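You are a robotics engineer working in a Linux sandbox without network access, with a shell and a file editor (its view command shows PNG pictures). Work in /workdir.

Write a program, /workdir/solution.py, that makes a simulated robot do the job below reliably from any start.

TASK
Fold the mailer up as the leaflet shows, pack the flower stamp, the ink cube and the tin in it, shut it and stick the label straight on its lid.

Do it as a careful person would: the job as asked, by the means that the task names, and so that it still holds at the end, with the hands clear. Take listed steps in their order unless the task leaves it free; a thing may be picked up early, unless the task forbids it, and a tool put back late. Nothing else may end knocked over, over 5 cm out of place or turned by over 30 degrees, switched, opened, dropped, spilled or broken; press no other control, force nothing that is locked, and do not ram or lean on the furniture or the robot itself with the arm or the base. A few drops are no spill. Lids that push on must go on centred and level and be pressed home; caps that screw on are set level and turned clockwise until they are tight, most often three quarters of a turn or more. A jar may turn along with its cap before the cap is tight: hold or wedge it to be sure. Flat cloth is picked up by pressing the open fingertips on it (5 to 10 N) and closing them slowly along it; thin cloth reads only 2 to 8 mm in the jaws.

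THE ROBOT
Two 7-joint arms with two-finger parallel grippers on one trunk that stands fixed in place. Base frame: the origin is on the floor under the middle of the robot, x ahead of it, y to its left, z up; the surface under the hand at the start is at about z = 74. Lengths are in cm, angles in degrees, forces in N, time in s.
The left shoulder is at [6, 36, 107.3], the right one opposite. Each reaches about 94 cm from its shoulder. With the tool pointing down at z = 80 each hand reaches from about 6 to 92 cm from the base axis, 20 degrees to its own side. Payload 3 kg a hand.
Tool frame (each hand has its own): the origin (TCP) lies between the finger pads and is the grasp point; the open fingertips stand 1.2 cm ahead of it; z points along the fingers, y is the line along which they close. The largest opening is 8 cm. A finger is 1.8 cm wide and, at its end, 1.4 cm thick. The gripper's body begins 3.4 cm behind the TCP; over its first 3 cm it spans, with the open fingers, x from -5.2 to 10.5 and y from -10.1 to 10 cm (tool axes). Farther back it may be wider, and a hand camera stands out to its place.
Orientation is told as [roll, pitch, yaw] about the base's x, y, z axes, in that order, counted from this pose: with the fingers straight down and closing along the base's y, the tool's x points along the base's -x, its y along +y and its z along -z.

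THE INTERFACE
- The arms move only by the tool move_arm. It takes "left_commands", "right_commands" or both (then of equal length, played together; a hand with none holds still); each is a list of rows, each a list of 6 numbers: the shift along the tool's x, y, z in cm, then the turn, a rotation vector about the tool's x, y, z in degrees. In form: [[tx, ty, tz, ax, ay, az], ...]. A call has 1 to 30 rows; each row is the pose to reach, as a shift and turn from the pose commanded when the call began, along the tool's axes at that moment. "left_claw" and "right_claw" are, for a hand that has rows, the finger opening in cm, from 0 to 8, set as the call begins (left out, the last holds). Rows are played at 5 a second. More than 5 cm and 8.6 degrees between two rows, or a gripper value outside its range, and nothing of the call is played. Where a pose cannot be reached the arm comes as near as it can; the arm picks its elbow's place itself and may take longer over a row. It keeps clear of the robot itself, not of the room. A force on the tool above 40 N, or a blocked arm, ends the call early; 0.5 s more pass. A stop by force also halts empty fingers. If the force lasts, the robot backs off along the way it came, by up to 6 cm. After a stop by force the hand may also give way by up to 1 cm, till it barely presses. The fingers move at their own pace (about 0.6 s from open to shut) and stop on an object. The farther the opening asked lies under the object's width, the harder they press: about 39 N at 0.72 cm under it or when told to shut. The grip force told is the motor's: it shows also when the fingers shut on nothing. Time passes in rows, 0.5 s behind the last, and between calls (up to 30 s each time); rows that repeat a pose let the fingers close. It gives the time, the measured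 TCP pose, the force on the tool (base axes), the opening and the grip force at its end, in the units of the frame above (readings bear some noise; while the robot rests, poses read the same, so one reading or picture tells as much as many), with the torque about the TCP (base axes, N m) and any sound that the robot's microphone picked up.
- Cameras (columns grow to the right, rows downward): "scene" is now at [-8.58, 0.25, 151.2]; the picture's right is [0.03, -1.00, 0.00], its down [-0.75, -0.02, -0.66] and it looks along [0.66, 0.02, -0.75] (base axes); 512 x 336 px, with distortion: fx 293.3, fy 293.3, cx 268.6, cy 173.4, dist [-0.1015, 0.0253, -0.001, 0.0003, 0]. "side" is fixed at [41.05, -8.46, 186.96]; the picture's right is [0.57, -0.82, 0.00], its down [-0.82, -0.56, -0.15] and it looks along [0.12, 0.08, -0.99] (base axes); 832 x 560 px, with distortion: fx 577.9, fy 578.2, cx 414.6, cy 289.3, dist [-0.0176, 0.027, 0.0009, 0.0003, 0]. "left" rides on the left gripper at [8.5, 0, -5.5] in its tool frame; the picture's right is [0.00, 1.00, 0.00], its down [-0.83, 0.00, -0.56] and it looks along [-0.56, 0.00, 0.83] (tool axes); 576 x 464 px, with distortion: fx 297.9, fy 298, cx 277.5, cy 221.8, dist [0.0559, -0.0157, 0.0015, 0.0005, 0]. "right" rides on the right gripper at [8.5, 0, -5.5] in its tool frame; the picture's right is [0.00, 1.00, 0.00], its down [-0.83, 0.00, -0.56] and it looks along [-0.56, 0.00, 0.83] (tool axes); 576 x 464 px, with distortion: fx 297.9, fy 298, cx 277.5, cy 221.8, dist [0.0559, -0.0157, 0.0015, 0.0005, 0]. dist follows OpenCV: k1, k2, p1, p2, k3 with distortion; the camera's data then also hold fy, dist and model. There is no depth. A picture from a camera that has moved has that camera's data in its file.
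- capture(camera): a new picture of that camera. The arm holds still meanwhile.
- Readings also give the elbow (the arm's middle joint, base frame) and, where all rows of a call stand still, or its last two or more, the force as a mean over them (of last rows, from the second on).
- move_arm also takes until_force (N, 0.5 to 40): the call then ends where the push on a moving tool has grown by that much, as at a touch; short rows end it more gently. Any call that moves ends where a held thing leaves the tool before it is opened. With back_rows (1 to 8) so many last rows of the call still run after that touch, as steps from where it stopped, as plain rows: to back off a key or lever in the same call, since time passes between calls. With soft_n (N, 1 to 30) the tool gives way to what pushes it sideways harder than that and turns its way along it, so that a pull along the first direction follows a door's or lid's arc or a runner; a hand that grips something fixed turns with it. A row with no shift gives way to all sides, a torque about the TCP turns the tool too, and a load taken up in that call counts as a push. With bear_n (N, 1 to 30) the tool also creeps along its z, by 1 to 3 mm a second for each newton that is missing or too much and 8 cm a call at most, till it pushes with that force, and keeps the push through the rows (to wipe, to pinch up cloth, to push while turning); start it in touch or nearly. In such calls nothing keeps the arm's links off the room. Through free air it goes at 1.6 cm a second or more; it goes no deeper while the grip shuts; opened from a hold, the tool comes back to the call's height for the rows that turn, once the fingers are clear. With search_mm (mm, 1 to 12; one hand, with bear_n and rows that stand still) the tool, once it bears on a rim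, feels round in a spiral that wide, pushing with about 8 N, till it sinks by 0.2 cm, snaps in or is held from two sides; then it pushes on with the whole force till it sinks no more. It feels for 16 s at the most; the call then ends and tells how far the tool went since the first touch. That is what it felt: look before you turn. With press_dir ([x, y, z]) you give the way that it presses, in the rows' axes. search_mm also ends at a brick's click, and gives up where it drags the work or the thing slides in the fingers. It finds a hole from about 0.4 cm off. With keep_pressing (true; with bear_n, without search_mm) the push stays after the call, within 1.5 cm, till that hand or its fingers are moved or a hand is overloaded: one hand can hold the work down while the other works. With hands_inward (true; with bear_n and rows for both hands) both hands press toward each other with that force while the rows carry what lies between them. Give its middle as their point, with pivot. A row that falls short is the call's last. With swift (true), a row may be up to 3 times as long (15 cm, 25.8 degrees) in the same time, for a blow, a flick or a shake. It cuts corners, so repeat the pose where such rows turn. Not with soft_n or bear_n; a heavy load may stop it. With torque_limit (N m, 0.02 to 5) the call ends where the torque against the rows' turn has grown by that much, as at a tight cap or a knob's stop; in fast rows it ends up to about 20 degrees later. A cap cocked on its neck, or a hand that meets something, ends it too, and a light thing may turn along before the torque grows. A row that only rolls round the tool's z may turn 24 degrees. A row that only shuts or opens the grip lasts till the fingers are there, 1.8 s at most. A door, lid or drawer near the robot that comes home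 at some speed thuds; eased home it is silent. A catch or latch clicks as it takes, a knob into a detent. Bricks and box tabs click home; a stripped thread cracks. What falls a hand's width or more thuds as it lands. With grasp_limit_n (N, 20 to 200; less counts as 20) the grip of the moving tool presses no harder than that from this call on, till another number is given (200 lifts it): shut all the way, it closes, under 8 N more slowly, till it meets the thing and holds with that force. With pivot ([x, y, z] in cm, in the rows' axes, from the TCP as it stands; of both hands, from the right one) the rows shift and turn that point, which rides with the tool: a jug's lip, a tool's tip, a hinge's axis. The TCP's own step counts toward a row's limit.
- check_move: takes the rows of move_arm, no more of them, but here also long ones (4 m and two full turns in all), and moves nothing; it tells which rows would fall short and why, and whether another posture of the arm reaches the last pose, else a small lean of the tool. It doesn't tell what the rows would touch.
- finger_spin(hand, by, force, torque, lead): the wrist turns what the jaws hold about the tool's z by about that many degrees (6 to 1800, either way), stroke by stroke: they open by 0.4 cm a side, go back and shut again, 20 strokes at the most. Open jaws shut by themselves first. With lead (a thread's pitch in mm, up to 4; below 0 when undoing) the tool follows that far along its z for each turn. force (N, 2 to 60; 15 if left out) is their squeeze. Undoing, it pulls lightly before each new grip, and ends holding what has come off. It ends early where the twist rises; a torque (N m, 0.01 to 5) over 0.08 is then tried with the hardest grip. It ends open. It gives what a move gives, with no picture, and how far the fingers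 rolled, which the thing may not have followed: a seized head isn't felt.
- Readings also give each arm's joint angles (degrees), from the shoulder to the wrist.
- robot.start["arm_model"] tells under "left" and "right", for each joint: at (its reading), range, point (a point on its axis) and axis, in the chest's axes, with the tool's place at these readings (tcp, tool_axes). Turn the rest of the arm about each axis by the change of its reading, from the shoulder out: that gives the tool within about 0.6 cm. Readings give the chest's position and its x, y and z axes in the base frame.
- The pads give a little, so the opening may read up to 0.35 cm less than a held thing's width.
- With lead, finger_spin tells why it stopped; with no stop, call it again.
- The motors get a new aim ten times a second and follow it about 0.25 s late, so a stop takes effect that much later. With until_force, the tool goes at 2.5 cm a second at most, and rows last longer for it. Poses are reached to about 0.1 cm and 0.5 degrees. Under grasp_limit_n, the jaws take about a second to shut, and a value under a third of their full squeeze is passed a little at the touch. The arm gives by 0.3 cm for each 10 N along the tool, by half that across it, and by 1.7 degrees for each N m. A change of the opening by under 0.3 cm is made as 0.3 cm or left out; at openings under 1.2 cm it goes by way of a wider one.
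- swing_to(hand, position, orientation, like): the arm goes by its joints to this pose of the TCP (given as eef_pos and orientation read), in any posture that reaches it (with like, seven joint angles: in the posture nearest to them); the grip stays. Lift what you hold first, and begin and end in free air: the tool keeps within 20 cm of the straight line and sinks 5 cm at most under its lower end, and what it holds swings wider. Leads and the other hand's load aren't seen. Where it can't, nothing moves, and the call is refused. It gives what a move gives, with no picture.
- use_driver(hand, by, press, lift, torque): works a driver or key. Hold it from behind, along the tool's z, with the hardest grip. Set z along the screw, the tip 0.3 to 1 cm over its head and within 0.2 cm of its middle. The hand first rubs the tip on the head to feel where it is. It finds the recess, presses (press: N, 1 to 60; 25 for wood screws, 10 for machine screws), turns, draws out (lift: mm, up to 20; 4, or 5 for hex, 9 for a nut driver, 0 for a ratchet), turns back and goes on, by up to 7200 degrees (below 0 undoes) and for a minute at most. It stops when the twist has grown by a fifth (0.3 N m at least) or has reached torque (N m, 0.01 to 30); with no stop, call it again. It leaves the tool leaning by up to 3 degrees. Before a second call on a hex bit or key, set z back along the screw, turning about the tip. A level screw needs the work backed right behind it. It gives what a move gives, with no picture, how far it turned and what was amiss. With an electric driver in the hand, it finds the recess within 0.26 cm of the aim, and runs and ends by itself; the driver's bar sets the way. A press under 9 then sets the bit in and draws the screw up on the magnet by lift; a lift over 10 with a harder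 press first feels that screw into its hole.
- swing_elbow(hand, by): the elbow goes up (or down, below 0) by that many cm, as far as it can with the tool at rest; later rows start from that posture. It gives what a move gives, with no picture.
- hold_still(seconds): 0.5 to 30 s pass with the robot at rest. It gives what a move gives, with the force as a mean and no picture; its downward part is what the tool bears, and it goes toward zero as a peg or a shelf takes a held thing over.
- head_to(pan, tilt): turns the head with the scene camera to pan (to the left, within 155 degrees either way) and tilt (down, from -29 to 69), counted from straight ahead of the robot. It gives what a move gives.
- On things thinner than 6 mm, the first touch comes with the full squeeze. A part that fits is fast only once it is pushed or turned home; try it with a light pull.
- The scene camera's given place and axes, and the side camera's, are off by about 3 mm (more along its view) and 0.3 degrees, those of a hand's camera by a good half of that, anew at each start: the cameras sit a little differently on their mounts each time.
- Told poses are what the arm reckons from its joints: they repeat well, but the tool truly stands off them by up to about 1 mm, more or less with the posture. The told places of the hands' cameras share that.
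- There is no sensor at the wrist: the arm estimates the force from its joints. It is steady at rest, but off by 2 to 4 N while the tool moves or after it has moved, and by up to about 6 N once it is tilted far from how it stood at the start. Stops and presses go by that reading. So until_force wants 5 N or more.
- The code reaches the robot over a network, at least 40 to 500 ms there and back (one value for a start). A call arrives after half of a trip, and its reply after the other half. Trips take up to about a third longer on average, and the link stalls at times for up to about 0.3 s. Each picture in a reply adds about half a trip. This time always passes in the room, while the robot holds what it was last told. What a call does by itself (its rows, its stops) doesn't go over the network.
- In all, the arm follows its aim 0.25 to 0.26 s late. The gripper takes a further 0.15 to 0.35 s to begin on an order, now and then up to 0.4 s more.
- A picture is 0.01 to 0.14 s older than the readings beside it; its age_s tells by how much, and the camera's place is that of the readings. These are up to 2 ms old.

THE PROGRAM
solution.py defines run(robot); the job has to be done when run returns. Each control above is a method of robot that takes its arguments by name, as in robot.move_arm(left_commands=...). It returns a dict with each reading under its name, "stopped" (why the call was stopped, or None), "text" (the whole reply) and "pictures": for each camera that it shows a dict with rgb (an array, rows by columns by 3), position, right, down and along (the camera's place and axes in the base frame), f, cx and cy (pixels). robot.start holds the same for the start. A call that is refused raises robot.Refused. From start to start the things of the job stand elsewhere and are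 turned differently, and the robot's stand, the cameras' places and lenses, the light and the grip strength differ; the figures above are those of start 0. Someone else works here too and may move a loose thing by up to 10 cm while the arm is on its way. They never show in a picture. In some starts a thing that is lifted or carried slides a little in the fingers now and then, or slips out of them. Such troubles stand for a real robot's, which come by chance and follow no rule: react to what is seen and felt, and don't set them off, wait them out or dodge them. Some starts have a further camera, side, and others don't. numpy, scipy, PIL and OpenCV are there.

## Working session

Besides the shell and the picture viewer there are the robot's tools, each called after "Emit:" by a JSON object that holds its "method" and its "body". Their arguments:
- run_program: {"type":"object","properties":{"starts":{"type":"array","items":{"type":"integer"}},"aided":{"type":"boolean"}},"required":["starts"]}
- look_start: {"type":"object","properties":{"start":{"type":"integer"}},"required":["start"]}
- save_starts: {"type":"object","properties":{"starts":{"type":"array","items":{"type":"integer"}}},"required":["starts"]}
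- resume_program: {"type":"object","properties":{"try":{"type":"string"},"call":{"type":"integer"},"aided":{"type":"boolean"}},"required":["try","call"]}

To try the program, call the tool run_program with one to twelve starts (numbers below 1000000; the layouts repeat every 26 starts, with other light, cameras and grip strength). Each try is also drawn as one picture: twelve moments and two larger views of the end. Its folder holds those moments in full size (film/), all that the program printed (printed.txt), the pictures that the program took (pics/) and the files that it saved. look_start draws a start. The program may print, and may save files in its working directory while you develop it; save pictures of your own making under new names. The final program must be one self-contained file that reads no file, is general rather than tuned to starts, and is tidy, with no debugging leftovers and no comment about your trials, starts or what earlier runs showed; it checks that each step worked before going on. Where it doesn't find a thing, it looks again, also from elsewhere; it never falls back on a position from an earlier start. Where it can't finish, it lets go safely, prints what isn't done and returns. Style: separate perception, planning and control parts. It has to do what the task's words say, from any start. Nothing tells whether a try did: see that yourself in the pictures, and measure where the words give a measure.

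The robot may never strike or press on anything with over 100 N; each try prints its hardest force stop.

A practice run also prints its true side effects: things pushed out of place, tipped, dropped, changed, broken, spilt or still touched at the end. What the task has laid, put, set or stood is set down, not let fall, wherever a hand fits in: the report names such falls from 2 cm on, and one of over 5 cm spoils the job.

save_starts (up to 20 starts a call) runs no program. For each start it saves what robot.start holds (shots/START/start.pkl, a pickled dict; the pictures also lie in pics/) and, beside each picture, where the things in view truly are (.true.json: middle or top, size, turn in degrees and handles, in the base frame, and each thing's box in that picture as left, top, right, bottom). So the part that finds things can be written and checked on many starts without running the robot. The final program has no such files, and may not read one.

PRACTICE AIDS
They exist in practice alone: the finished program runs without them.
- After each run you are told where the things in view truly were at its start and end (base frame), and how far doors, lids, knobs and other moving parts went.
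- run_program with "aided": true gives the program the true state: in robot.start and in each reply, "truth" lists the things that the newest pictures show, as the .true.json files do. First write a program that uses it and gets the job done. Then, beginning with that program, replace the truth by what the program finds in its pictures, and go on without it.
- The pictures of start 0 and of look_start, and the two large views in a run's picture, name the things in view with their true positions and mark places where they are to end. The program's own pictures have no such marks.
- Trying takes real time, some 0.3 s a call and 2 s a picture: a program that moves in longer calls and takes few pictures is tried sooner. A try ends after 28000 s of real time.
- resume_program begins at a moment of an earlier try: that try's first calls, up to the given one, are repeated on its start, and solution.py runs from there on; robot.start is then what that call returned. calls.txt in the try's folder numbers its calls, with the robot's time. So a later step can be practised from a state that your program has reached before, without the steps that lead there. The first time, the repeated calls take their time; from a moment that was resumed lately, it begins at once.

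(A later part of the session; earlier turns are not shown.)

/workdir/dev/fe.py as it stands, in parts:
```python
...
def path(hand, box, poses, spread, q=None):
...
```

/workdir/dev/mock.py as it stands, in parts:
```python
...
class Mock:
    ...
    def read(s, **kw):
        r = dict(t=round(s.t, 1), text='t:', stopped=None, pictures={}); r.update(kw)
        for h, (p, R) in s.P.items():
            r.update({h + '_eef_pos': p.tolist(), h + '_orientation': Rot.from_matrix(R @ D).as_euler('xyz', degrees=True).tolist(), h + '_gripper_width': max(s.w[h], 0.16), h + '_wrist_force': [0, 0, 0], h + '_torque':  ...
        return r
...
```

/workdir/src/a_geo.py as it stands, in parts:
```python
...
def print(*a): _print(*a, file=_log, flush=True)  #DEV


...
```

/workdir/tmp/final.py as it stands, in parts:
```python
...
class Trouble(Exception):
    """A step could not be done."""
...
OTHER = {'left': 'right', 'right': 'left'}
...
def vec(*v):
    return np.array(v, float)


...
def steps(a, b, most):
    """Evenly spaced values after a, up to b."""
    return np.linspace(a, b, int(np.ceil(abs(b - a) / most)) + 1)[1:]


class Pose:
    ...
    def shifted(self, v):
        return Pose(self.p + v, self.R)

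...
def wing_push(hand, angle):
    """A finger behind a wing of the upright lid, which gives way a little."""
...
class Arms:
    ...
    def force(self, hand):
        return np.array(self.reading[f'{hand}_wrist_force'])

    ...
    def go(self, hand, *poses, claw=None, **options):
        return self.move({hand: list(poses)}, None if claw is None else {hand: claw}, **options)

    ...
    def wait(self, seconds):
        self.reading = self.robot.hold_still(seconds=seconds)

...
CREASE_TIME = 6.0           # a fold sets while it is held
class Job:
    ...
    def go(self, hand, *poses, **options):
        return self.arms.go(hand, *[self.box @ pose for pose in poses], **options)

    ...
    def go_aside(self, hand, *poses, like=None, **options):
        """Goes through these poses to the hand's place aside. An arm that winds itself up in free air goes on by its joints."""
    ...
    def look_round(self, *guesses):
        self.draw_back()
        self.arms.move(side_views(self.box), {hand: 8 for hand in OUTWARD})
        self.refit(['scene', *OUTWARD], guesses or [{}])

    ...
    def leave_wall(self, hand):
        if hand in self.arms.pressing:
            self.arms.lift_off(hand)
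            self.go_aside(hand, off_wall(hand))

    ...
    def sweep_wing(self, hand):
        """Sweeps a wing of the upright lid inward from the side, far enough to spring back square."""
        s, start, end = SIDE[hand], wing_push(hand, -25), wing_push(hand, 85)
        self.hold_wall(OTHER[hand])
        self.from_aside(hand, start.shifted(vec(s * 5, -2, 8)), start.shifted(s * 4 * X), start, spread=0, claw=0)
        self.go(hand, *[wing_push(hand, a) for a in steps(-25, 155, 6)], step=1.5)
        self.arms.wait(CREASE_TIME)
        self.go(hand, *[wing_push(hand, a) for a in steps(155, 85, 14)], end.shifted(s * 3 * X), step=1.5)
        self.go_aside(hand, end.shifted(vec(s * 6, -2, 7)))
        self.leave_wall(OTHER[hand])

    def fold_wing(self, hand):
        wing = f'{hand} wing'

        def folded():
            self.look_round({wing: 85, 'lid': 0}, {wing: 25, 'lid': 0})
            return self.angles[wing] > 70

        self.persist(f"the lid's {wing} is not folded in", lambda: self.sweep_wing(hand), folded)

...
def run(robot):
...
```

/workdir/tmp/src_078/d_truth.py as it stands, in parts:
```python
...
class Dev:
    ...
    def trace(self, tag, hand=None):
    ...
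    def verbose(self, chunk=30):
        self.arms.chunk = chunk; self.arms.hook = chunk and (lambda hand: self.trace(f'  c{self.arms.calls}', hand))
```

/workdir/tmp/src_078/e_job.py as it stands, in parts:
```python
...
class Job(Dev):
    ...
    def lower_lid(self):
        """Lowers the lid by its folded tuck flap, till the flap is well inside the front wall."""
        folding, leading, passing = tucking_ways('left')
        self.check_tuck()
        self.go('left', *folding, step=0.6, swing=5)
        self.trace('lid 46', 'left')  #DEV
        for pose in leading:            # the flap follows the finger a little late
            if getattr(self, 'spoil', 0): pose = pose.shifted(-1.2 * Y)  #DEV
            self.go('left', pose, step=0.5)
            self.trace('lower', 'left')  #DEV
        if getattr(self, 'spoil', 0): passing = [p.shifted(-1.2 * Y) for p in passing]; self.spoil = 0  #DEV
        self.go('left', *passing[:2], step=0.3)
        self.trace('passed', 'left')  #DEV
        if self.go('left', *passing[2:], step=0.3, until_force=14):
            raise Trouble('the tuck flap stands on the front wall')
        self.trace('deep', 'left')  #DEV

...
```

```bash
cd /workdir; ./final tmp/final.py; cat > dev/wings.py <<'E'
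import sys,os,pickle,glob,re; os.chdir('/workdir/tmp')
from multiprocessing import Pool
import numpy as np
g={}; exec(open('/workdir/tmp/final.py').read(),g)
def cases():
    for d in sorted(glob.glob('/workdir/runs/0[5-7][0-9]_start*')):
        if not os.path.exists(d+'/log.txt'): continue
        for l in open(d+'/log.txt'):
            m=re.match(r'\s+look (\d+) .* ([LR])w=(-?\d+)/(-?\d+)',l)
            if m and os.path.exists(f'{d}/v{int(m[1]):02d}_right.pkl') and (int(m[3])<93 or '/079_' in d): yield d,int(m[1]),m[2],int(m[3]),int(m[4])
def one(c):
    d,n,side,est,true=c
    P=[pickle.load(open(f'{d}/v{n-2+k:02d}_{cam}.pkl','rb')) for k,cam in enumerate(('scene','left','right'))]
    views=[g['View'](p['pic'],g['Pose'](*p['correction']) if k==0 else g['Pose']()) for k,p in enumerate(P)]
    box=g['Pose'](*P[0]['box']); ang=P[0]['angles']; wing={'L':'left','R':'right'}[side]+' wing'
    out=[]
    for gs in ((85,25),(98,65,25)):
        f=g['track_mailer'](views,box,ang,sorted([wing,'lid','back']),[{wing:a,'lid':0} for a in gs]); out.append(round(f.angles[wing]))
    return d[14:],side,true,est,out
for r in Pool(2).imap(one,list(cases())): print(r,flush=True)
E
time OMP_NUM_THREADS=1 python3 dev/wings.py
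```

```text
('072_start138', 'L', -1, 4, [4, 6])
('072_start149', 'R', 51, 55, [55, 55])
('072_start149', 'L', 54, 56, [56, 57])
('079_start2601', 'R', 100, 105, [105, 105])
('079_start2601', 'L', 99, 102, [102, 102])
('079_start2602', 'R', 99, 103, [103, 102])
('079_start2602', 'L', 74, 77, [77, 76])
('079_start2603', 'R', 99, 110, [110, 109])
('079_start2603', 'L', 100, 98, [98, 98])
('079_start2607', 'R', 98, 99, [99, 99])
('079_start2607', 'L', 99, 101, [101, 101])
('079_start2609', 'R', 99, 95, [95, 95])
('079_start2609', 'L', 100, 104, [104, 104])
('079_start2610', 'R', 99, 101, [101, 101])
('079_start2610', 'L', 99, 99, [99, 100])
('079_start2611', 'R', 100, 99, [99, 99])
('079_start2611', 'L', 100, 102, [102, 102])
('079_start2614', 'R', 99, 107, [107, 107])
('079_start2614', 'L', 99, 105, [105, 105])
('079_start2615', 'R', 99, 101, [101, 101])
('079_start2615', 'L', 100, 100, [100, 102])
('079_start2619', 'R', 98, 102, [102, 102])
('079_start2619', 'L', 98, 109, [109, 110])
('079_start2623', 'R', 97, 102, [102, 102])
('079_start2623', 'L', 100, 102, [102, 102])
('079_start2624', 'R', 100, 113, [113, 114])
('079_start2624', 'L', 100, 102, [102, 100])
real	2m6.464s
user	4m1.009s
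sys	0m3.197s
```

```bash
cd /workdir; grep -n "def verbose" -A6 src/d_truth.py | cut -c1-260; python3 - <<'E'
import sys; sys.path.insert(0,'dev'); from sub import sub
sub('e_job', """        wing = f'{hand} wing'

        def folded():
            self.look_round({wing: 85, 'lid': 0}, {wing: 25, 'lid': 0})
            return self.angles[wing] > 70
""", """        wing, least = f'{hand} wing', iter((90, 90, 70))        # short of square, a wing may come down on the side wall

        def folded():
            self.look_round({wing: 98, 'lid': 0}, {wing: 65, 'lid': 0}, {wing: 25, 'lid': 0})
            return self.angles[wing] > next(least)
""")
sub('e_job', """        self.go(hand, *[wing_push(hand, a) for a in steps(-25, 155, 6)], step=1.5)
""", """        if getattr(self, 'short', 0) == hand: self.short = 0; self.go(hand, *[wing_push(hand, a) for a in steps(-25, 120, 6)], step=1.5); self.arms.wait(CREASE_TIME); self.go(hand, *[wing_push(hand, a) for a in steps(120, 60, 14)], wing_push(hand, 60).shifted(s * 3 * X), step=1.5); self.go_aside(hand, end.shifted(vec(s * 8, -2, 7))); self.leave_wall(OTHER[hand]); return  #DEV
        if getattr(self, 'wwatch', 0) and hand == 'left': self.trace('at wing', hand); self.verbose(4)  #DEV
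        self.go(hand, *[wing_push(hand, a) for a in steps(-25, 155, 6)], step=1.5)
        self.verbose(0)  #DEV
""")
sub('e_job', """        self.trace('lid 46', 'left')  #DEV
""", """        self.trace('lid 46', 'left')  #DEV
        if np.linalg.norm(self.arms.force('left')) > 20:
            raise Trouble('something bars the lid')
""")
E
./final tmp/final.py; awk 'length>130' tmp/final.py; diff tmp/final.py tmp/final_078.py
./build @0,1,3,4,5,6,7,8,9,10,11,12,13,14,15,16,17,18,19,20,21,22,23,24,25 >/dev/null; python3 - <<'E'
import subprocess
subprocess.run(['./build','all','@2','!job.wwatch=1','all','@5,12','!job.short="left"','all','@8,17','!job.short="right"','all'])
E
tail -2 solution.py | cut -c1-900; OMP_NUM_THREADS=1 LIM=0.6 python3 dev/runmock.py 2 5 8 | python3 dev/agg.py | tail
```

```text
71:    def verbose(self, chunk=30):
72-        self.arms.chunk = chunk; self.arms.hook = chunk and (lambda hand: self.trace(f'  c{self.arms.calls}', hand))
1792c1792
<         wing, least = f'{hand} wing', iter((90, 90, 70))        # short of square, a wing may come down on the side wall
---
>         wing = f'{hand} wing'
1795,1796c1795,1796
<             self.look_round({wing: 98, 'lid': 0}, {wing: 65, 'lid': 0}, {wing: 25, 'lid': 0})
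<             return self.angles[wing] > next(least)
---
>             self.look_round({wing: 85, 'lid': 0}, {wing: 25, 'lid': 0})
>             return self.angles[wing] > 70
1833,1834d1832
<         if np.linalg.norm(self.arms.force('left')) > 20:
<             raise Trouble('something bars the lid')
STAGES = {None: ['survey', 'clear_board', 'raise_front', 'place_blank', 'raise_back', 'stand_walls', "fold_side('left')", "move_box('left',job.room.places()[1])", "fold_side('right')", 'pack', "move_box('right',job.room.places()[1])", "fold_wing('right')", "fold_wing('left')", 'shut_lid', 'stick_label'], 2: ['!job.wwatch=1', 'survey', 'clear_board', 'raise_front', 'place_blank', 'raise_back', 'stand_walls', "fold_side('left')", "move_box('left',job.room.places()[1])", "fold_side('right')", 'pack', "move_box('right',job.room.places()[1])", "fold_wing('right')", "fold_wing('left')", 'shut_lid', 'stick_label'], 5: ['!job.short="left"', 'survey', 'clear_board', 'raise_front', 'place_blank', 'raise_back', 'stand_walls', "fold_side('left')", "move_box('left',job.room.places()[1])", "fold_side('right')", 'pack', "move_box('right',job.room.places()[1])", "fold_wing('right')", "fold_wing('left')"
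CENTRES = {2: [51.3, 3.3, -80.0], 5: [54.8, -21.4, -13.0], 12: [49.5, 3.7, 138.0], 8: [49.5, -3.4, -72.0], 17: [56.3, 11.9, -147.0]}
placed:r.FOLD (2): 5:-0.5 8:-0.1
down:r.FOLD (2): 5:-0.5 8:-0.1
to deep front:r.FOLD (2): 5:-0.1 8:0.3
deep front:r.FOLD (2): 5:0.0 8:0.4
```

Emit:
{"method": "run_program", "body": {"starts": [2602,5202,5205,5212,5208,5217,5200,5213,5216,5220,5221,5225], "aided": true}}

```text
start 2602: the program ran to its end; ended at 971 s after 418 calls; force stops 1, the hardest at 40 N; side effects: none; picture: runs/080_start2602/film.png
truly, at the start (base frame, cm): mailer middle [51.3, 3.3, 74.1], turned -80.0 degrees; flower stamp middle [45.3, 31.3, 75.8], turned 120.0 degrees; mailer inside top [51.7, 3.4, 74.2], turned -80.0 degrees; ink cube middle [52.7, 35.0, 75.8], turned 110.0 degrees; tin middle [60.1, 38.7, 75.7], turned 116.0 degrees; label middle [61.3, -33.7, 81.5], turned -73.0 degrees; mailer right front ear middle [44.5, -9.0, 74.1], turned to -0.0 degrees (shut 90.0, open 0.0); mailer right outer wall middle [53.3, -8.2, 74.1], turned to -0.0 degrees (shut 90.0, open 0.0); mailer right wall top middle [53.8, -11.5, 74.1], turned to 0.0 degrees (shut 90.0, open 0.0); mailer front wall middle [42.5, 1.8, 74.1], turned to 0.0 degrees (shut 90.0, open 0.0); mailer right inner wall middle [54.4, -14.8, 74.1], turned to 0.0 degrees (shut 90.0, open 0.0); mailer right back ear middle [61.8, -6.0, 74.1], turned to 0.0 degrees (shut 90.0, open 0.0); mailer back wall middle [60.1, 4.8, 74.1], turned to -0.0 degrees (shut 90.0, open 0.0); project board middle [52.7, 35.0, 74.4], turned 116.0 degrees; mailer left front ear middle [40.8, 12.6, 74.1], turned to -0.0 degrees (shut 90.0, open 0.0); mailer left inner wall middle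 [48.2, 21.3, 74.1], turned to 0.0 degrees (shut 90.0, open 0.0)
truly, at the end (base frame, cm): mailer middle [47.3, 4.6, 74.1], turned -88.0 degrees; flower stamp middle [44.8, 2.3, 75.1], turned 92.0 degrees; mailer inside top [47.7, 4.6, 74.2], turned -88.0 degrees; ink cube middle [45.1, 7.8, 75.1], turned -179.0 degrees; tin middle [49.3, 5.4, 75.0], turned 157.0 degrees; label middle [48.2, 2.9, 80.2], turned -89.0 degrees; mailer lid middle [47.3, 4.6, 80.1], turned to 91.5 degrees (shut 90.0, open 0.0); mailer right wall top middle [47.5, -3.8, 80.3], turned to 88.4 degrees (shut 90.0, open 0.0); mailer right lid wing middle [47.5, -2.8, 77.8], turned to 98.6 degrees (shut 90.0, open 0.0); mailer back wall middle [53.1, 4.8, 77.2], turned to 90.6 degrees (shut 90.0, open 0.0); mailer left wall top middle [47.0, 13.0, 80.3], turned to 85.8 degrees (shut 90.0, open 0.0); mailer right inner wall middle [47.5, -3.5, 77.3], turned to 91.0 degrees (shut 90.0, open 0.0); mailer right outer wall middle [47.5, -4.0, 77.2], turned to 89.6 degrees (shut 90.0, open 0.0); mailer tuck flap middle [41.6, 4.5, 77.1], turned to 88.1 degrees (shut 90.0, open 0.0); mailer front wall middle [41.4, 4.4, 77.2], turned to 89.5 degrees (shut 90.0, open 0.0); mailer right front ear middle [44.3, -3.8, 77.1], turned to 89.5 degrees (shut 90.0, open 0.0)
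truly, parts that move: mailer right front ear turns from 90 (shut) to 0 (open) degrees: -0 at the start, -13.6 to 159 on the way, 89.5 at the end; mailer right outer wall turns from 90 (shut) to 0 (open) degrees: -0 at the start, -1.9 to 90.5 on the way, 89.6 at the end; mailer right wall top turns from 90 (shut) to 0 (open) degrees: 0 at the start, -3.5 to 89.9 on the way, 88.4 at the end; mailer front wall turns from 90 (shut) to 0 (open) degrees: 0 at the start, 0 to 147.5 on the way, 89.5 at the end; mailer right inner wall turns from 90 (shut) to 0 (open) degrees: 0 at the start, 0 to 141.4 on the way, 91 at the end; mailer right back ear turns from 90 (shut) to 0 (open) degrees: 0 at the start, -9.6 to 159.2 on the way, 89.5 at the end; mailer back wall turns from 90 (shut) to 0 (open) degrees: -0 at the start, -0 to 145.1 on the way, 90.6 at the end; mailer left front ear turns from 90 (shut) to 0 (open) degrees: -0 at the start, -13.6 to 153.5 on the way, 89.5 at the end

start 5202: the program ran to its end; ended at 936 s after 402 calls; force stops 0; side effects: none; picture: runs/080_start5202/film.png
truly, at the start (base frame, cm): mailer middle [51.3, 3.3, 74.1], turned -80.0 degrees; flower stamp middle [45.3, 31.3, 75.8], turned 120.0 degrees; mailer inside top [51.7, 3.4, 74.2], turned -80.0 degrees; ink cube middle [52.7, 35.0, 75.8], turned 110.0 degrees; tin middle [60.1, 38.7, 75.7], turned 116.0 degrees; label middle [61.3, -33.6, 81.5], turned -73.0 degrees; mailer right inner wall middle [54.4, -14.7, 74.1], turned to 0.0 degrees (shut 90.0, open 0.0); mailer right wall top middle [53.8, -11.5, 74.1], turned to 0.0 degrees (shut 90.0, open 0.0); mailer right outer wall middle [53.3, -8.2, 74.1], turned to -0.0 degrees (shut 90.0, open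 0.0); project board middle [52.7, 35.0, 74.4], turned 116.0 degrees; mailer right front ear middle [44.5, -8.9, 74.1], turned to -0.0 degrees (shut 90.0, open 0.0); mailer right back ear middle [61.8, -6.0, 74.1], turned to 0.0 degrees (shut 90.0, open 0.0); mailer left inner wall middle [48.2, 21.4, 74.1], turned to 0.0 degrees (shut 90.0, open 0.0); label feeder middle [65.5, -32.4, 77.7], turned -73.0 degrees; mailer left wall top middle [48.8, 18.1, 74.1], turned to 0.0 degrees (shut 90.0, open 0.0); mailer right lid wing middle [70.7, -3.6, 74.1], turned to 0.0 degrees (shut 90.0, open 0.0)
truly, at the end (base frame, cm): mailer middle [46.0, 5.0, 74.1], turned -89.0 degrees; flower stamp middle [43.1, 2.7, 75.1], turned 90.0 degrees; mailer inside top [46.4, 5.0, 74.2], turned -89.0 degrees; ink cube middle [43.3, 8.3, 75.1], turned -180.0 degrees; tin middle [47.5, 5.8, 75.0], turned 157.0 degrees; label middle [46.4, 3.0, 80.2], turned -89.0 degrees; mailer lid middle [46.1, 5.0, 80.1], turned to 91.5 degrees (shut 90.0, open 0.0); mailer right wall top middle [46.1, -3.4, 80.3], turned to 87.3 degrees (shut 90.0, open 0.0); mailer right lid wing middle [46.1, -2.4, 77.8], turned to 99.5 degrees (shut 90.0, open 0.0); mailer back wall middle [51.8, 5.1, 77.2], turned to 90.6 degrees (shut 90.0, open 0.0); mailer left wall top middle [45.9, 13.4, 80.3], turned to 86.7 degrees (shut 90.0, open 0.0); mailer right inner wall middle [46.1, -3.1, 77.3], turned to 92.0 degrees (shut 90.0, open 0.0); mailer right outer wall middle [46.2, -3.6, 77.2], turned to 89.6 degrees (shut 90.0, open 0.0); mailer right back ear middle [49.4, -3.3, 77.0], turned to 89.5 degrees (shut 90.0, open 0.0); mailer tuck flap middle [40.4, 4.9, 77.1], turned to 88.1 degrees (shut 90.0,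 open 0.0); mailer front wall middle [40.1, 4.9, 77.2], turned to 89.5 degrees (shut 90.0, open 0.0)
truly, parts that move: mailer right inner wall turns from 90 (shut) to 0 (open) degrees: 0 at the start, 0 to 142.9 on the way, 92 at the end; mailer right wall top turns from 90 (shut) to 0 (open) degrees: 0 at the start, -3.5 to 89 on the way, 87.3 at the end; mailer right outer wall turns from 90 (shut) to 0 (open) degrees: -0 at the start, -3.1 to 90.4 on the way, 89.6 at the end; mailer right front ear turns from 90 (shut) to 0 (open) degrees: -0 at the start, -12.8 to 160 on the way, 89.5 at the end; mailer right back ear turns from 90 (shut) to 0 (open) degrees: 0 at the start, -11.9 to 156.8 on the way, 89.5 at the end; mailer left inner wall turns from 90 (shut) to 0 (open) degrees: 0 at the start, -0.1 to 138 on the way, 92.5 at the end; mailer left wall top turns from 90 (shut) to 0 (open) degrees: 0 at the start, -3.7 to 89.8 on the way, 86.7 at the end; mailer right lid wing turns from 90 (shut) to 0 (open) degrees: 0 at the start, -1.3 to 169.2 on the way, 99.5 at the end

start 5205: the program ran to its end; ended at 965 s after 422 calls; force stops 0; side effects: none; picture: runs/080_start5205/film.png
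truly, at the start (base frame, cm): mailer middle [54.8, -21.5, 74.1], turned -13.0 degrees; flower stamp middle [63.0, 15.7, 75.8], turned -111.0 degrees; mailer inside top [54.9, -21.1, 74.2], turned -13.0 degrees; ink cube middle [55.5, 19.2, 75.8], turned -121.0 degrees; tin middle [47.9, 22.7, 75.7], turned -115.0 degrees; label middle [59.8, -49.3, 81.5], turned -66.0 degrees; project board middle [55.5, 19.2, 74.4], turned -115.0 degrees; mailer right front ear middle [63.4, -32.5, 74.1], turned to -0.0 degrees (shut 90.0, open 0.0); label feeder middle [63.7, -47.6, 77.7], turned -66.0 degrees; mailer right outer wall middle [66.1, -24.1, 74.1], turned to -0.0 degrees (shut 90.0, open 0.0); mailer front wall middle [52.7, -30.1, 74.1], turned to 0.0 degrees (shut 90.0, open 0.0); mailer tuck flap middle [60.8, 4.2, 74.1], turned to -0.0 degrees (shut 90.0, open 0.0); mailer right wall top middle [69.4, -24.9, 74.1], turned to 0.0 degrees (shut 90.0, open 0.0); mailer right inner wall middle [72.6, -25.6, 74.1], turned to 0.0 degrees (shut 90.0, open 0.0); mailer right back ear middle [67.4, -15.4, 74.1], turned to 0.0 degrees (shut 90.0, open 0.0); mailer back wall middle [56.8, -12.7, 74.1], turned to -0.0 degrees (shut 90.0, open 0.0)
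truly, at the end (base frame, cm): mailer middle [47.8, -0.1, 74.1], turned -89.0 degrees; flower stamp middle [45.3, -2.2, 75.1], turned -90.0 degrees; mailer inside top [48.2, -0.1, 74.2], turned -89.0 degrees; ink cube middle [45.4, 3.0, 75.1], turned -89.0 degrees; tin middle [49.6, 0.8, 75.0], turned -74.0 degrees; label middle [48.1, -1.6, 80.2], turned -88.0 degrees; mailer lid middle [47.8, -0.1, 80.1], turned to 91.5 degrees (shut 90.0, open 0.0); mailer right wall top middle [47.9, -8.4, 80.3], turned to 84.6 degrees (shut 90.0, open 0.0); mailer right lid wing middle [47.8, -7.5, 77.8], turned to 98.1 degrees (shut 90.0, open 0.0); mailer back wall middle [53.6, 0.0, 77.2], turned to 90.6 degrees (shut 90.0, open 0.0); mailer left wall top middle [47.6, 8.3, 80.3], turned to 87.5 degrees (shut 90.0, open 0.0); mailer right inner wall middle [47.9, -8.2, 77.3], turned to 94.7 degrees (shut 90.0, open 0.0); mailer right outer wall middle [47.9, -8.7, 77.2], turned to 89.6 degrees (shut 90.0, open 0.0); mailer right back ear middle [51.1, -8.4, 77.0], turned to 89.5 degrees (shut 90.0, open 0.0); mailer tuck flap middle [42.1, -0.1, 77.1], turned to 88.1 degrees (shut 90.0, open 0.0); mailer front wall middle [41.9, -0.1, 77.2], turned to 89.7 degrees (shut 90.0, open 0.0)
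truly, parts that move: mailer right front ear turns from 90 (shut) to 0 (open) degrees: -0 at the start, -11.2 to 158.7 on the way, 89.5 at the end; mailer right outer wall turns from 90 (shut) to 0 (open) degrees: -0 at the start, -2.6 to 90.6 on the way, 89.6 at the end; mailer front wall turns from 90 (shut) to 0 (open) degrees: 0 at the start, 0 to 146.3 on the way, 89.7 at the end; mailer tuck flap turns from 90 (shut) to 0 (open) degrees: -0 at the start, -0 to 111.9 on the way, 88.1 at the end; mailer right wall top turns from 90 (shut) to 0 (open) degrees: 0 at the start, -4.1 to 88.5 on the way, 84.6 at the end; mailer right inner wall turns from 90 (shut) to 0 (open) degrees: 0 at the start, 0 to 142.4 on the way, 94.7 at the end; mailer right back ear turns from 90 (shut) to 0 (open) degrees: 0 at the start, -11.4 to 158.2 on the way, 89.5 at the end; mailer back wall turns from 90 (shut) to 0 (open) degrees: -0 at the start, -0 to 146 on the way, 90.6 at the end

start 5212: the program ran to its end; ended at 783 s after 315 calls; force stops 7, the hardest at 58 N; side effects: none; picture: runs/080_start5212/film.png
truly, at the start (base frame, cm): mailer middle [49.5, 3.7, 74.1], turned 138.0 degrees; flower stamp middle [53.2, 31.7, 75.8], turned 64.0 degrees; mailer inside top [49.2, 3.4, 74.2], turned 138.0 degrees; ink cube middle [60.3, 27.5, 75.8], turned 54.0 degrees; tin middle [67.5, 23.3, 75.7], turned 60.0 degrees; label middle [53.0, -34.8, 81.5], turned -59.0 degrees; project board middle [60.3, 27.5, 74.4], turned 60.0 degrees; mailer right front ear middle [47.1, 17.5, 74.1], turned to -0.0 degrees (shut 90.0, open 0.0); label feeder middle [56.7, -32.6, 77.7], turned -59.0 degrees; mailer right wall top middle [38.3, 13.6, 74.1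], turned to 0.0 degrees (shut 90.0, open 0.0); mailer right inner wall middle [35.8, 15.8, 74.1], turned to 0.0 degrees (shut 90.0, open 0.0); mailer front wall middle [55.4, 10.3, 74.1], turned to 0.0 degrees (shut 90.0, open 0.0); mailer right outer wall middle [40.7, 11.4, 74.1], turned to -0.0 degrees (shut 90.0, open 0.0); mailer left inner wall middle [63.2, -8.5, 74.1], turned to 0.0 degrees (shut 90.0, open 0.0); mailer left wall top middle [60.7, -6.3, 74.1], turned to 0.0 degrees (shut 90.0, open 0.0); mailer left back ear middle [51.8, -10.2, 74.1], turned to 0.0 degrees (shut 90.0, open 0.0)
truly, at the end (base frame, cm): mailer middle [47.2, 10.1, 74.1], turned -91.0 degrees; flower stamp middle [53.2, 31.7, 75.8], turned 64.0 degrees; mailer inside top [47.6, 10.1, 74.2], turned -91.0 degrees; ink cube middle [60.3, 27.5, 75.8], turned 54.0 degrees; tin middle [67.5, 23.3, 75.7], turned 60.0 degrees; label middle [53.0, -34.8, 81.5], turned -59.0 degrees; mailer right inner wall middle [47.1, -5.3, 80.4], turned to -82.2 degrees (shut 90.0, open 0.0); mailer right lid wing middle [53.6, 0.0, 86.2], turned to -0.2 degrees (shut 90.0, open 0.0); mailer left lid wing middle [53.7, 20.2, 86.2], turned to 1.0 degrees (shut 90.0, open 0.0); mailer right wall top middle [47.1, -2.7, 78.8], turned to 64.6 degrees (shut 90.0, open 0.0); label feeder middle [56.7, -32.6, 77.7], turned -59.0 degrees; mailer left wall top middle [47.3, 18.5, 80.3], turned to 86.3 degrees (shut 90.0, open 0.0); mailer right outer wall middle [47.1, -0.6, 76.3], turned to 45.4 degrees (shut 90.0, open 0.0); project board middle [60.3, 27.5, 74.4], turned 60.0 degrees; mailer left outer wall middle [47.3, 18.8, 77.2], turned to 89.6 degrees (shut 90.0, open 0.0); mailer right back ear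 middle [50.5, 2.1, 77.2], turned to 96.5 degrees (shut 90.0, open 0.0)
truly, parts that move: mailer right front ear turns from 90 (shut) to 0 (open) degrees: -0 at the start, -10.1 to 161 on the way, 99.6 at the end; mailer right wall top turns from 90 (shut) to 0 (open) degrees: 0 at the start, -13.5 to 108 on the way, 64.6 at the end; mailer right inner wall turns from 90 (shut) to 0 (open) degrees: 0 at the start, -140 to 1.6 on the way, -82.2 at the end; mailer front wall turns from 90 (shut) to 0 (open) degrees: 0 at the start, 0 to 145.8 on the way, 87.5 at the end; mailer right outer wall turns from 90 (shut) to 0 (open) degrees: -0 at the start, -3 to 92.8 on the way, 45.4 at the end; mailer left inner wall turns from 90 (shut) to 0 (open) degrees: 0 at the start, 0 to 138.7 on the way, 93 at the end; mailer left wall top turns from 90 (shut) to 0 (open) degrees: 0 at the start, -3.4 to 89.8 on the way, 86.3 at the end; mailer left back ear turns from 90 (shut) to 0 (open) degrees: 0 at the start, -10.4 to 151.5 on the way, 89.5 at the end

start 5208: the program ran to its end; ended at 929 s after 423 calls; force stops 0; side effects: none; picture: runs/080_start5208/film.png
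truly, at the start (base frame, cm): mailer middle [49.5, -3.4, 74.1], turned -72.0 degrees; flower stamp middle [41.0, 23.3, 75.8], turned 99.0 degrees; mailer inside top [49.8, -3.3, 74.2], turned -72.0 degrees; ink cube middle [49.3, 24.0, 75.8], turned 89.0 degrees; tin middle [57.6, 24.8, 75.7], turned 95.0 degrees; label middle [58.1, -37.4, 81.5], turned -94.0 degrees; mailer right wall top middle [54.1, -17.7, 74.1], turned to 0.0 degrees (shut 90.0, open 0.0); mailer right outer wall middle [53.0, -14.5, 74.1], turned to -0.0 degrees (shut 90.0, open 0.0); mailer right front ear middle [44.4, -16.5, 74.1], turned to -0.0 degrees (shut 90.0, open 0.0); mailer right inner wall middle [55.1, -20.8, 74.1], turned to 0.0 degrees (shut 90.0, open 0.0); mailer right back ear middle [61.2, -11.1, 74.1], turned to 0.0 degrees (shut 90.0, open 0.0); mailer front wall middle [41.0, -6.1, 74.1], turned to 0.0 degrees (shut 90.0, open 0.0); project board middle [49.3, 24.0, 74.4], turned 95.0 degrees; mailer left lid wing middle [63.4, 11.7, 74.1], turned to 0.0 degrees (shut 90.0, open 0.0); mailer back wall middle [58.0, -0.7, 74.1], turned to -0.0 degrees (shut 90.0, open 0.0); label feeder middle [62.4, -37.7, 77.7], turned -94.0 degrees
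truly, at the end (base frame, cm): mailer middle [47.3, 2.1, 74.1], turned -89.0 degrees; flower stamp middle [44.9, -0.1, 75.1], turned 91.0 degrees; mailer inside top [47.7, 2.1, 74.2], turned -89.0 degrees; ink cube middle [45.0, 5.2, 75.1], turned 92.0 degrees; tin middle [49.2, 3.0, 75.0], turned 139.0 degrees; label middle [47.7, 0.1, 80.2], turned -87.0 degrees; mailer lid middle [47.3, 2.1, 80.1], turned to 91.5 degrees (shut 90.0, open 0.0); mailer right wall top middle [47.5, -6.3, 80.3], turned to 88.0 degrees (shut 90.0, open 0.0); mailer right lid wing middle [47.4, -5.3, 77.8], turned to 99.2 degrees (shut 90.0, open 0.0); mailer back wall middle [53.1, 2.2, 77.2], turned to 90.6 degrees (shut 90.0, open 0.0); mailer left wall top middle [47.1, 10.4, 80.3], turned to 88.3 degrees (shut 90.0, open 0.0); mailer right inner wall middle [47.4, -6.0, 77.3], turned to 91.4 degrees (shut 90.0, open 0.0); mailer right outer wall middle [47.5, -6.5, 77.2], turned to 89.6 degrees (shut 90.0, open 0.0); mailer tuck flap middle [41.6, 1.9, 77.1], turned to 88.1 degrees (shut 90.0, open 0.0); mailer front wall middle [41.4, 1.9, 77.2], turned to 89.5 degrees (shut 90.0, open 0.0); mailer right front ear middle [44.2, -6.4, 77.1], turned to 89.5 degrees (shut 90.0, open 0.0)
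truly, parts that move: mailer right wall top turns from 90 (shut) to 0 (open) degrees: 0 at the start, -3.4 to 89.7 on the way, 88 at the end; mailer right outer wall turns from 90 (shut) to 0 (open) degrees: -0 at the start, -3.5 to 90.5 on the way, 89.6 at the end; mailer right front ear turns from 90 (shut) to 0 (open) degrees: -0 at the start, -10.3 to 161.1 on the way, 89.5 at the end; mailer right inner wall turns from 90 (shut) to 0 (open) degrees: 0 at the start, 0 to 142.5 on the way, 91.4 at the end; mailer right back ear turns from 90 (shut) to 0 (open) degrees: 0 at the start, -14.5 to 155.3 on the way, 89.5 at the end; mailer front wall turns from 90 (shut) to 0 (open) degrees: 0 at the start, 0 to 145.9 on the way, 89.5 at the end; mailer left lid wing turns from 90 (shut) to 0 (open) degrees: 0 at the start, 0 to 168.8 on the way, 98.2 at the end; mailer back wall turns from 90 (shut) to 0 (open) degrees: -0 at the start, -0 to 147.6 on the way, 90.6 at the end

start 5217: the program ran to its end; ended at 995 s after 413 calls; force stops 0; side effects: none; picture: runs/080_start5217/film.png
truly, at the start (base frame, cm): mailer middle [56.3, 11.9, 74.1], turned -147.0 degrees; flower stamp middle [60.3, 36.4, 75.8], turned 136.0 degrees; mailer inside top [56.5, 11.6, 74.2], turned -147.0 degrees; ink cube middle [66.4, 42.1, 75.8], turned 126.0 degrees; tin middle [72.5, 47.7, 75.7], turned 132.0 degrees; label middle [65.2, -26.1, 81.5], turned -105.0 degrees; mailer right back ear middle [52.0, -1.4, 74.1], turned to 0.0 degrees (shut 90.0, open 0.0); mailer right lid wing middle [57.7, -8.6, 74.1], turned to 0.0 degrees (shut 90.0, open 0.0); mailer right wall top middle [43.7, 3.7, 74.1], turned to -0.0 degrees (shut 90.0, open 0.0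); mailer right inner wall middle [41.0, 1.9, 74.1], turned to 0.0 degrees (shut 90.0, open 0.0); mailer right outer wall middle [46.5, 5.5, 74.1], turned to -0.0 degrees (shut 90.0, open 0.0); mailer back wall middle [61.2, 4.4, 74.1], turned to -0.0 degrees (shut 90.0, open 0.0); mailer lid middle [66.1, -2.9, 74.1], turned to 0.0 degrees (shut 90.0, open 0.0); mailer right front ear middle [42.3, 13.3, 74.1], turned to -0.0 degrees (shut 90.0, open 0.0); mailer tuck flap middle [70.7, -10.1, 74.1], turned to -0.0 degrees (shut 90.0, open 0.0); project board middle [66.4, 42.1, 74.4], turned 132.0 degrees
truly, at the end (base frame, cm): mailer middle [47.7, 0.8, 74.1], turned -88.0 degrees; flower stamp middle [45.9, -1.4, 75.1], turned 93.0 degrees; ink cube middle [45.7, 3.8, 75.1], turned -178.0 degrees; tin middle [49.9, 1.7, 75.0], turned 175.0 degrees; label middle [48.0, -1.1, 80.2], turned -87.0 degrees; mailer lid middle [47.8, 0.8, 80.1], turned to 91.5 degrees (shut 90.0, open 0.0); mailer right wall top middle [48.0, -7.6, 80.3], turned to 87.6 degrees (shut 90.0, open 0.0); mailer right lid wing middle [48.0, -6.6, 77.8], turned to 98.6 degrees (shut 90.0, open 0.0); mailer back wall middle [53.5, 1.0, 77.2], turned to 90.6 degrees (shut 90.0, open 0.0); mailer left wall top middle [47.4, 9.2, 80.3], turned to 86.7 degrees (shut 90.0, open 0.0); mailer right inner wall middle [48.0, -7.3, 77.3], turned to 91.7 degrees (shut 90.0, open 0.0); mailer right outer wall middle [48.0, -7.8, 77.2], turned to 89.6 degrees (shut 90.0, open 0.0); mailer right back ear middle [51.2, -7.5, 77.0], turned to 89.5 degrees (shut 90.0, open 0.0); mailer tuck flap middle [42.1, 0.6, 77.1], turned to 88.1 degrees (shut 90.0, open 0.0); mailer front wall middle [41.9, 0.6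, 77.2], turned to 89.7 degrees (shut 90.0, open 0.0); mailer right front ear middle [44.7, -7.7, 77.1], turned to 89.5 degrees (shut 90.0, open 0.0)
truly, parts that move: mailer right back ear turns from 90 (shut) to 0 (open) degrees: 0 at the start, -10.2 to 160 on the way, 89.5 at the end; mailer right lid wing turns from 90 (shut) to 0 (open) degrees: 0 at the start, -1.3 to 168.1 on the way, 98.6 at the end; mailer right wall top turns from 90 (shut) to 0 (open) degrees: -0 at the start, -3.5 to 89.4 on the way, 87.6 at the end; mailer right inner wall turns from 90 (shut) to 0 (open) degrees: 0 at the start, 0 to 142.5 on the way, 91.7 at the end; mailer right outer wall turns from 90 (shut) to 0 (open) degrees: -0 at the start, -4.8 to 90.5 on the way, 89.6 at the end; mailer back wall turns from 90 (shut) to 0 (open) degrees: -0 at the start, -0 to 145.5 on the way, 90.6 at the end; mailer lid turns from 90 (shut) to 0 (open) degrees: 0 at the start, -5.9 to 91.5 on the way, 91.5 at the end; mailer right front ear turns from 90 (shut) to 0 (open) degrees: -0 at the start, -11.7 to 157.6 on the way, 89.5 at the end

start 5200: the program ran to its end; ended at 890 s after 395 calls; force stops 0; side effects: none; picture: runs/080_start5200/film.png
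truly, at the start (base frame, cm): mailer middle [57.5, -1.6, 74.1], turned -125.0 degrees; flower stamp middle [47.2, 45.4, 75.8], turned 29.0 degrees; mailer inside top [57.8, -1.8, 74.2], turned -125.0 degrees; ink cube middle [50.7, 37.8, 75.8], turned 19.0 degrees; tin middle [54.1, 30.3, 75.7], turned 25.0 degrees; label middle [63.3, -33.8, 81.5], turned -69.0 degrees; project board middle [50.7, 37.8, 74.4], turned 25.0 degrees; mailer right front ear middle [44.0, -5.6, 74.1], turned to -0.0 degrees (shut 90.0, open 0.0); mailer right wall top middle [48.9, -14.0, 74.1], turned to 0.0 degrees (shut 90.0, open 0.0); mailer right outer wall middle [50.8, -11.2, 74.1], turned to -0.0 degrees (shut 90.0, open 0.0); mailer right inner wall middle [47.1, -16.7, 74.1], turned to 0.0 degrees (shut 90.0, open 0.0); mailer front wall middle [50.2, 3.5, 74.1], turned to 0.0 degrees (shut 90.0, open 0.0); mailer right back ear middle [58.5, -15.6, 74.1], turned to 0.0 degrees (shut 90.0, open 0.0); mailer left front ear middle [56.5, 12.4, 74.1], turned to -0.0 degrees (shut 90.0, open 0.0); mailer back wall middle [64.9, -6.7, 74.1], turned to -0.0 degrees (shut 90.0, open 0.0); mailer left inner wall middle [67.9, 13.4, 74.1], turned to 0.0 degrees (shut 90.0, open 0.0)
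truly, at the end (base frame, cm): mailer middle [45.9, 3.6, 74.1], turned -91.0 degrees; flower stamp middle [43.1, 1.3, 75.1], turned 89.0 degrees; mailer inside top [46.3, 3.6, 74.2], turned -91.0 degrees; ink cube middle [43.3, 6.6, 75.1], turned 90.0 degrees; tin middle [47.7, 4.2, 75.0], turned 64.0 degrees; label middle [46.0, 1.3, 80.2], turned -92.0 degrees; mailer lid middle [46.0, 3.6, 80.1], turned to 91.5 degrees (shut 90.0, open 0.0); mailer right wall top middle [45.8, -4.8, 80.3], turned to 88.7 degrees (shut 90.0, open 0.0); mailer right lid wing middle [45.8, -3.8, 77.8], turned to 98.2 degrees (shut 90.0, open 0.0); mailer back wall middle [51.7, 3.5, 77.2], turned to 90.6 degrees (shut 90.0, open 0.0); mailer left wall top middle [46.0, 12.0, 80.3], turned to 85.9 degrees (shut 90.0, open 0.0); mailer right inner wall middle [45.8, -4.5, 77.3], turned to 90.7 degrees (shut 90.0, open 0.0); mailer right outer wall middle [45.8, -5.0, 77.2], turned to 89.6 degrees (shut 90.0, open 0.0); mailer tuck flap middle [40.3, 3.6, 77.1], turned to 88.1 degrees (shut 90.0, open 0.0); mailer front wall middle [40.0, 3.6, 77.2], turned to 89.5 degrees (shut 90.0, open 0.0); mailer right front ear middle [42.5, -4.7, 77.1], turned to 89.5 degrees (shut 90.0, open 0.0)
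truly, parts that move: mailer right front ear turns from 90 (shut) to 0 (open) degrees: -0 at the start, -7.4 to 159.7 on the way, 89.5 at the end; mailer right wall top turns from 90 (shut) to 0 (open) degrees: 0 at the start, -3.4 to 90.2 on the way, 88.7 at the end; mailer right outer wall turns from 90 (shut) to 0 (open) degrees: -0 at the start, -2 to 90.5 on the way, 89.6 at the end; mailer right inner wall turns from 90 (shut) to 0 (open) degrees: 0 at the start, 0 to 142.3 on the way, 90.7 at the end; mailer front wall turns from 90 (shut) to 0 (open) degrees: 0 at the start, 0 to 144.4 on the way, 89.5 at the end; mailer right back ear turns from 90 (shut) to 0 (open) degrees: 0 at the start, -13.6 to 153.7 on the way, 89.5 at the end; mailer left front ear turns from 90 (shut) to 0 (open) degrees: -0 at the start, -7.3 to 157 on the way, 89.5 at the end; mailer back wall turns from 90 (shut) to 0 (open) degrees: -0 at the start, -0 to 147.1 on the way, 90.6 at the end

start 5213: the program ran to its end; ended at 713 s after 317 calls; force stops 3, the hardest at 40 N; side effects: none; picture: runs/080_start5213/film.png
truly, at the start (base frame, cm): mailer middle [44.7, 11.9, 74.1], turned -105.0 degrees; flower stamp middle [37.9, 44.6, 75.8], turned 81.0 degrees; mailer inside top [45.1, 11.8, 74.2], turned -105.0 degrees; ink cube middle [46.0, 42.7, 75.8], turned 71.0 degrees; tin middle [54.1, 40.8, 75.7], turned 77.0 degrees; label middle [54.0, -21.4, 81.5], turned -111.0 degrees; mailer right back ear middle [50.3, -0.9, 74.1], turned to 0.0 degrees (shut 90.0, open 0.0); mailer back wall middle [53.4, 9.6, 74.1], turned to -0.0 degrees (shut 90.0, open 0.0); mailer right lid wing middle [59.4, -2.5, 74.1], turned to 0.0 degrees (shut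 90.0, open 0.0); mailer right outer wall middle [41.7, 0.6, 74.1], turned to -0.0 degrees (shut 90.0, open 0.0); mailer lid middle [61.9, 7.3, 74.1], turned to 0.0 degrees (shut 90.0, open 0.0); mailer right wall top middle [40.8, -2.6, 74.1], turned to 0.0 degrees (shut 90.0, open 0.0); mailer right inner wall middle [39.9, -5.7, 74.1], turned to 0.0 degrees (shut 90.0, open 0.0); mailer tuck flap middle [70.1, 5.0, 74.1], turned to -0.0 degrees (shut 90.0, open 0.0); mailer left back ear middle [56.1, 20.2, 74.1], turned to 0.0 degrees (shut 90.0, open 0.0); mailer right front ear middle [33.4, 3.7, 74.1], turned to -0.0 degrees (shut 90.0, open 0.0)
truly, at the end (base frame, cm): mailer middle [53.0, 5.8, 74.1], turned -89.0 degrees; flower stamp middle [50.3, 3.5, 75.1], turned 91.0 degrees; mailer inside top [53.4, 5.8, 74.2], turned -89.0 degrees; ink cube middle [50.3, 9.1, 75.1], turned 91.0 degrees; tin middle [49.9, 35.3, 75.4], turned -154.0 degrees; label middle [54.0, -21.4, 81.5], turned -111.0 degrees; leaflet middle [90.0, -1.8, 87.3], turned -91.0 degrees; label feeder middle [58.0, -22.9, 77.7], turned -111.0 degrees; mailer lid middle [58.9, 6.0, 86.0], turned to 0.6 degrees (shut 90.0, open 0.0); mailer right lid wing middle [59.2, -4.1, 86.2], turned to -1.2 degrees (shut 90.0, open 0.0); mailer back wall middle [58.9, 6.0, 77.2], turned to 89.4 degrees (shut 90.0, open 0.0); mailer left lid wing middle [58.6, 16.1, 86.2], turned to 1.1 degrees (shut 90.0, open 0.0); mailer tuck flap middle [58.9, 6.0, 94.6], turned to 0.0 degrees (shut 90.0, open 0.0); mailer left back ear middle [56.1, 14.3, 77.1], turned to 89.5 degrees (shut 90.0, open 0.0); mailer right wall top middle [53.2, -2.5, 80.3], turned to 86.0 degrees (shut 90.0, open 0.0); mailer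 right back ear middle [56.5, -2.4, 77.1], turned to 89.5 degrees (shut 90.0, open 0.0)
truly, parts that move: mailer right back ear turns from 90 (shut) to 0 (open) degrees: 0 at the start, -11.1 to 159.4 on the way, 89.5 at the end; mailer back wall turns from 90 (shut) to 0 (open) degrees: -0 at the start, -0 to 145.9 on the way, 89.4 at the end; mailer right lid wing turns from 90 (shut) to 0 (open) degrees: 0 at the start, -1.3 to 0.1 on the way, -1.2 at the end; mailer right outer wall turns from 90 (shut) to 0 (open) degrees: -0 at the start, -3.1 to 90.5 on the way, 89.6 at the end; mailer lid turns from 90 (shut) to 0 (open) degrees: 0 at the start, -6.3 to 2.3 on the way, 0.6 at the end; mailer right wall top turns from 90 (shut) to 0 (open) degrees: 0 at the start, -3.4 to 89.5 on the way, 86 at the end; mailer right inner wall turns from 90 (shut) to 0 (open) degrees: 0 at the start, 0 to 142.3 on the way, 93.3 at the end; mailer tuck flap turns from 90 (shut) to 0 (open) degrees: -0 at the start, -0 to 0.1 on the way, 0 at the end

start 5216: the program ran to its end; ended at 984 s after 447 calls; force stops 3, the hardest at 40 N; side effects: none; picture: runs/080_start5216/film.png
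truly, at the start (base frame, cm): mailer middle [41.3, 7.2, 74.1], turned -102.0 degrees; flower stamp middle [45.6, 50.7, 75.8], turned -8.0 degrees; mailer inside top [41.7, 7.2, 74.2], turned -102.0 degrees; ink cube middle [43.8, 42.6, 75.8], turned -18.0 degrees; tin middle [42.0, 34.5, 75.7], turned -12.0 degrees; label middle [45.3, -25.3, 81.5], turned -67.0 degrees; mailer lid middle [58.7, 3.5, 74.1], turned to 0.0 degrees (shut 90.0, open 0.0); project board middle [43.8, 42.6, 74.4], turned -12.0 degrees; mailer tuck flap middle [67.0, 1.7, 74.1], turned to -0.0 degrees (shut 90.0, open 0.0); mailer back wall middle [50.1, 5.4, 74.1], turned to -0.0 degrees (shut 90.0, open 0.0); mailer right lid wing middle [56.8, -6.4, 74.1], turned to 0.0 degrees (shut 90.0, open 0.0); mailer left lid wing middle [61.0, 13.4, 74.1], turned to 0.0 degrees (shut 90.0, open 0.0); leaflet middle [83.0, 5.0, 87.3], turned -90.0 degrees; mailer right back ear middle [47.6, -5.3, 74.1], turned to 0.0 degrees (shut 90.0, open 0.0); mailer left back ear middle [52.2, 16.1, 74.1], turned to 0.0 degrees (shut 90.0, open 0.0); mailer left inner wall middle [45.1, 25.1, 74.1], turned to 0.0 degrees (shut 90.0, open 0.0)
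truly, at the end (base frame, cm): mailer middle [45.9, 17.1, 74.1], turned -90.0 degrees; flower stamp middle [42.8, 14.8, 75.1], turned 91.0 degrees; mailer inside top [46.3, 17.1, 74.2], turned -90.0 degrees; ink cube middle [43.1, 20.3, 75.1], turned 1.0 degrees; tin middle [47.4, 17.8, 75.0], turned 30.0 degrees; label middle [46.3, 14.9, 80.2], turned -90.0 degrees; mailer lid middle [46.0, 17.1, 80.1], turned to 91.5 degrees (shut 90.0, open 0.0); mailer right wall top middle [45.9, 8.7, 80.3], turned to 84.6 degrees (shut 90.0, open 0.0); mailer right lid wing middle [45.9, 9.7, 77.8], turned to 98.0 degrees (shut 90.0, open 0.0); mailer back wall middle [51.7, 17.1, 77.2], turned to 90.6 degrees (shut 90.0, open 0.0); mailer left wall top middle [45.9, 25.5, 80.3], turned to 87.7 degrees (shut 90.0, open 0.0); mailer right inner wall middle [45.9, 9.0, 77.3], turned to 94.7 degrees (shut 90.0, open 0.0); mailer right outer wall middle [45.9, 8.5, 77.2], turned to 89.6 degrees (shut 90.0, open 0.0); mailer tuck flap middle [40.2, 17.1, 77.1], turned to 88.1 degrees (shut 90.0, open 0.0); mailer front wall middle [40.0, 17.1, 77.2], turned to 89.5 degrees (shut 90.0, open 0.0); mailer right front ear middle [42.6, 8.7, 77.1], turned to 89.5 degrees (shut 90.0, open 0.0)
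truly, parts that move: mailer lid turns from 90 (shut) to 0 (open) degrees: 0 at the start, -2.3 to 91.5 on the way, 91.5 at the end; mailer tuck flap turns from 90 (shut) to 0 (open) degrees: -0 at the start, -0 to 112.8 on the way, 88.1 at the end; mailer back wall turns from 90 (shut) to 0 (open) degrees: -0 at the start, -0 to 147.9 on the way, 90.6 at the end; mailer right lid wing turns from 90 (shut) to 0 (open) degrees: 0 at the start, 0 to 168.2 on the way, 98 at the end; mailer left lid wing turns from 90 (shut) to 0 (open) degrees: 0 at the start, 0 to 169.8 on the way, 99 at the end; mailer right back ear turns from 90 (shut) to 0 (open) degrees: 0 at the start, -16.3 to 151.7 on the way, 89.5 at the end; mailer left back ear turns from 90 (shut) to 0 (open) degrees: 0 at the start, -16.3 to 150.2 on the way, 89.5 at the end; mailer left inner wall turns from 90 (shut) to 0 (open) degrees: 0 at the start, 0 to 140.2 on the way, 91.5 at the end

start 5220: the program ran to its end; ended at 918 s after 411 calls; force stops 0; side effects: none; picture: runs/080_start5220/film.png
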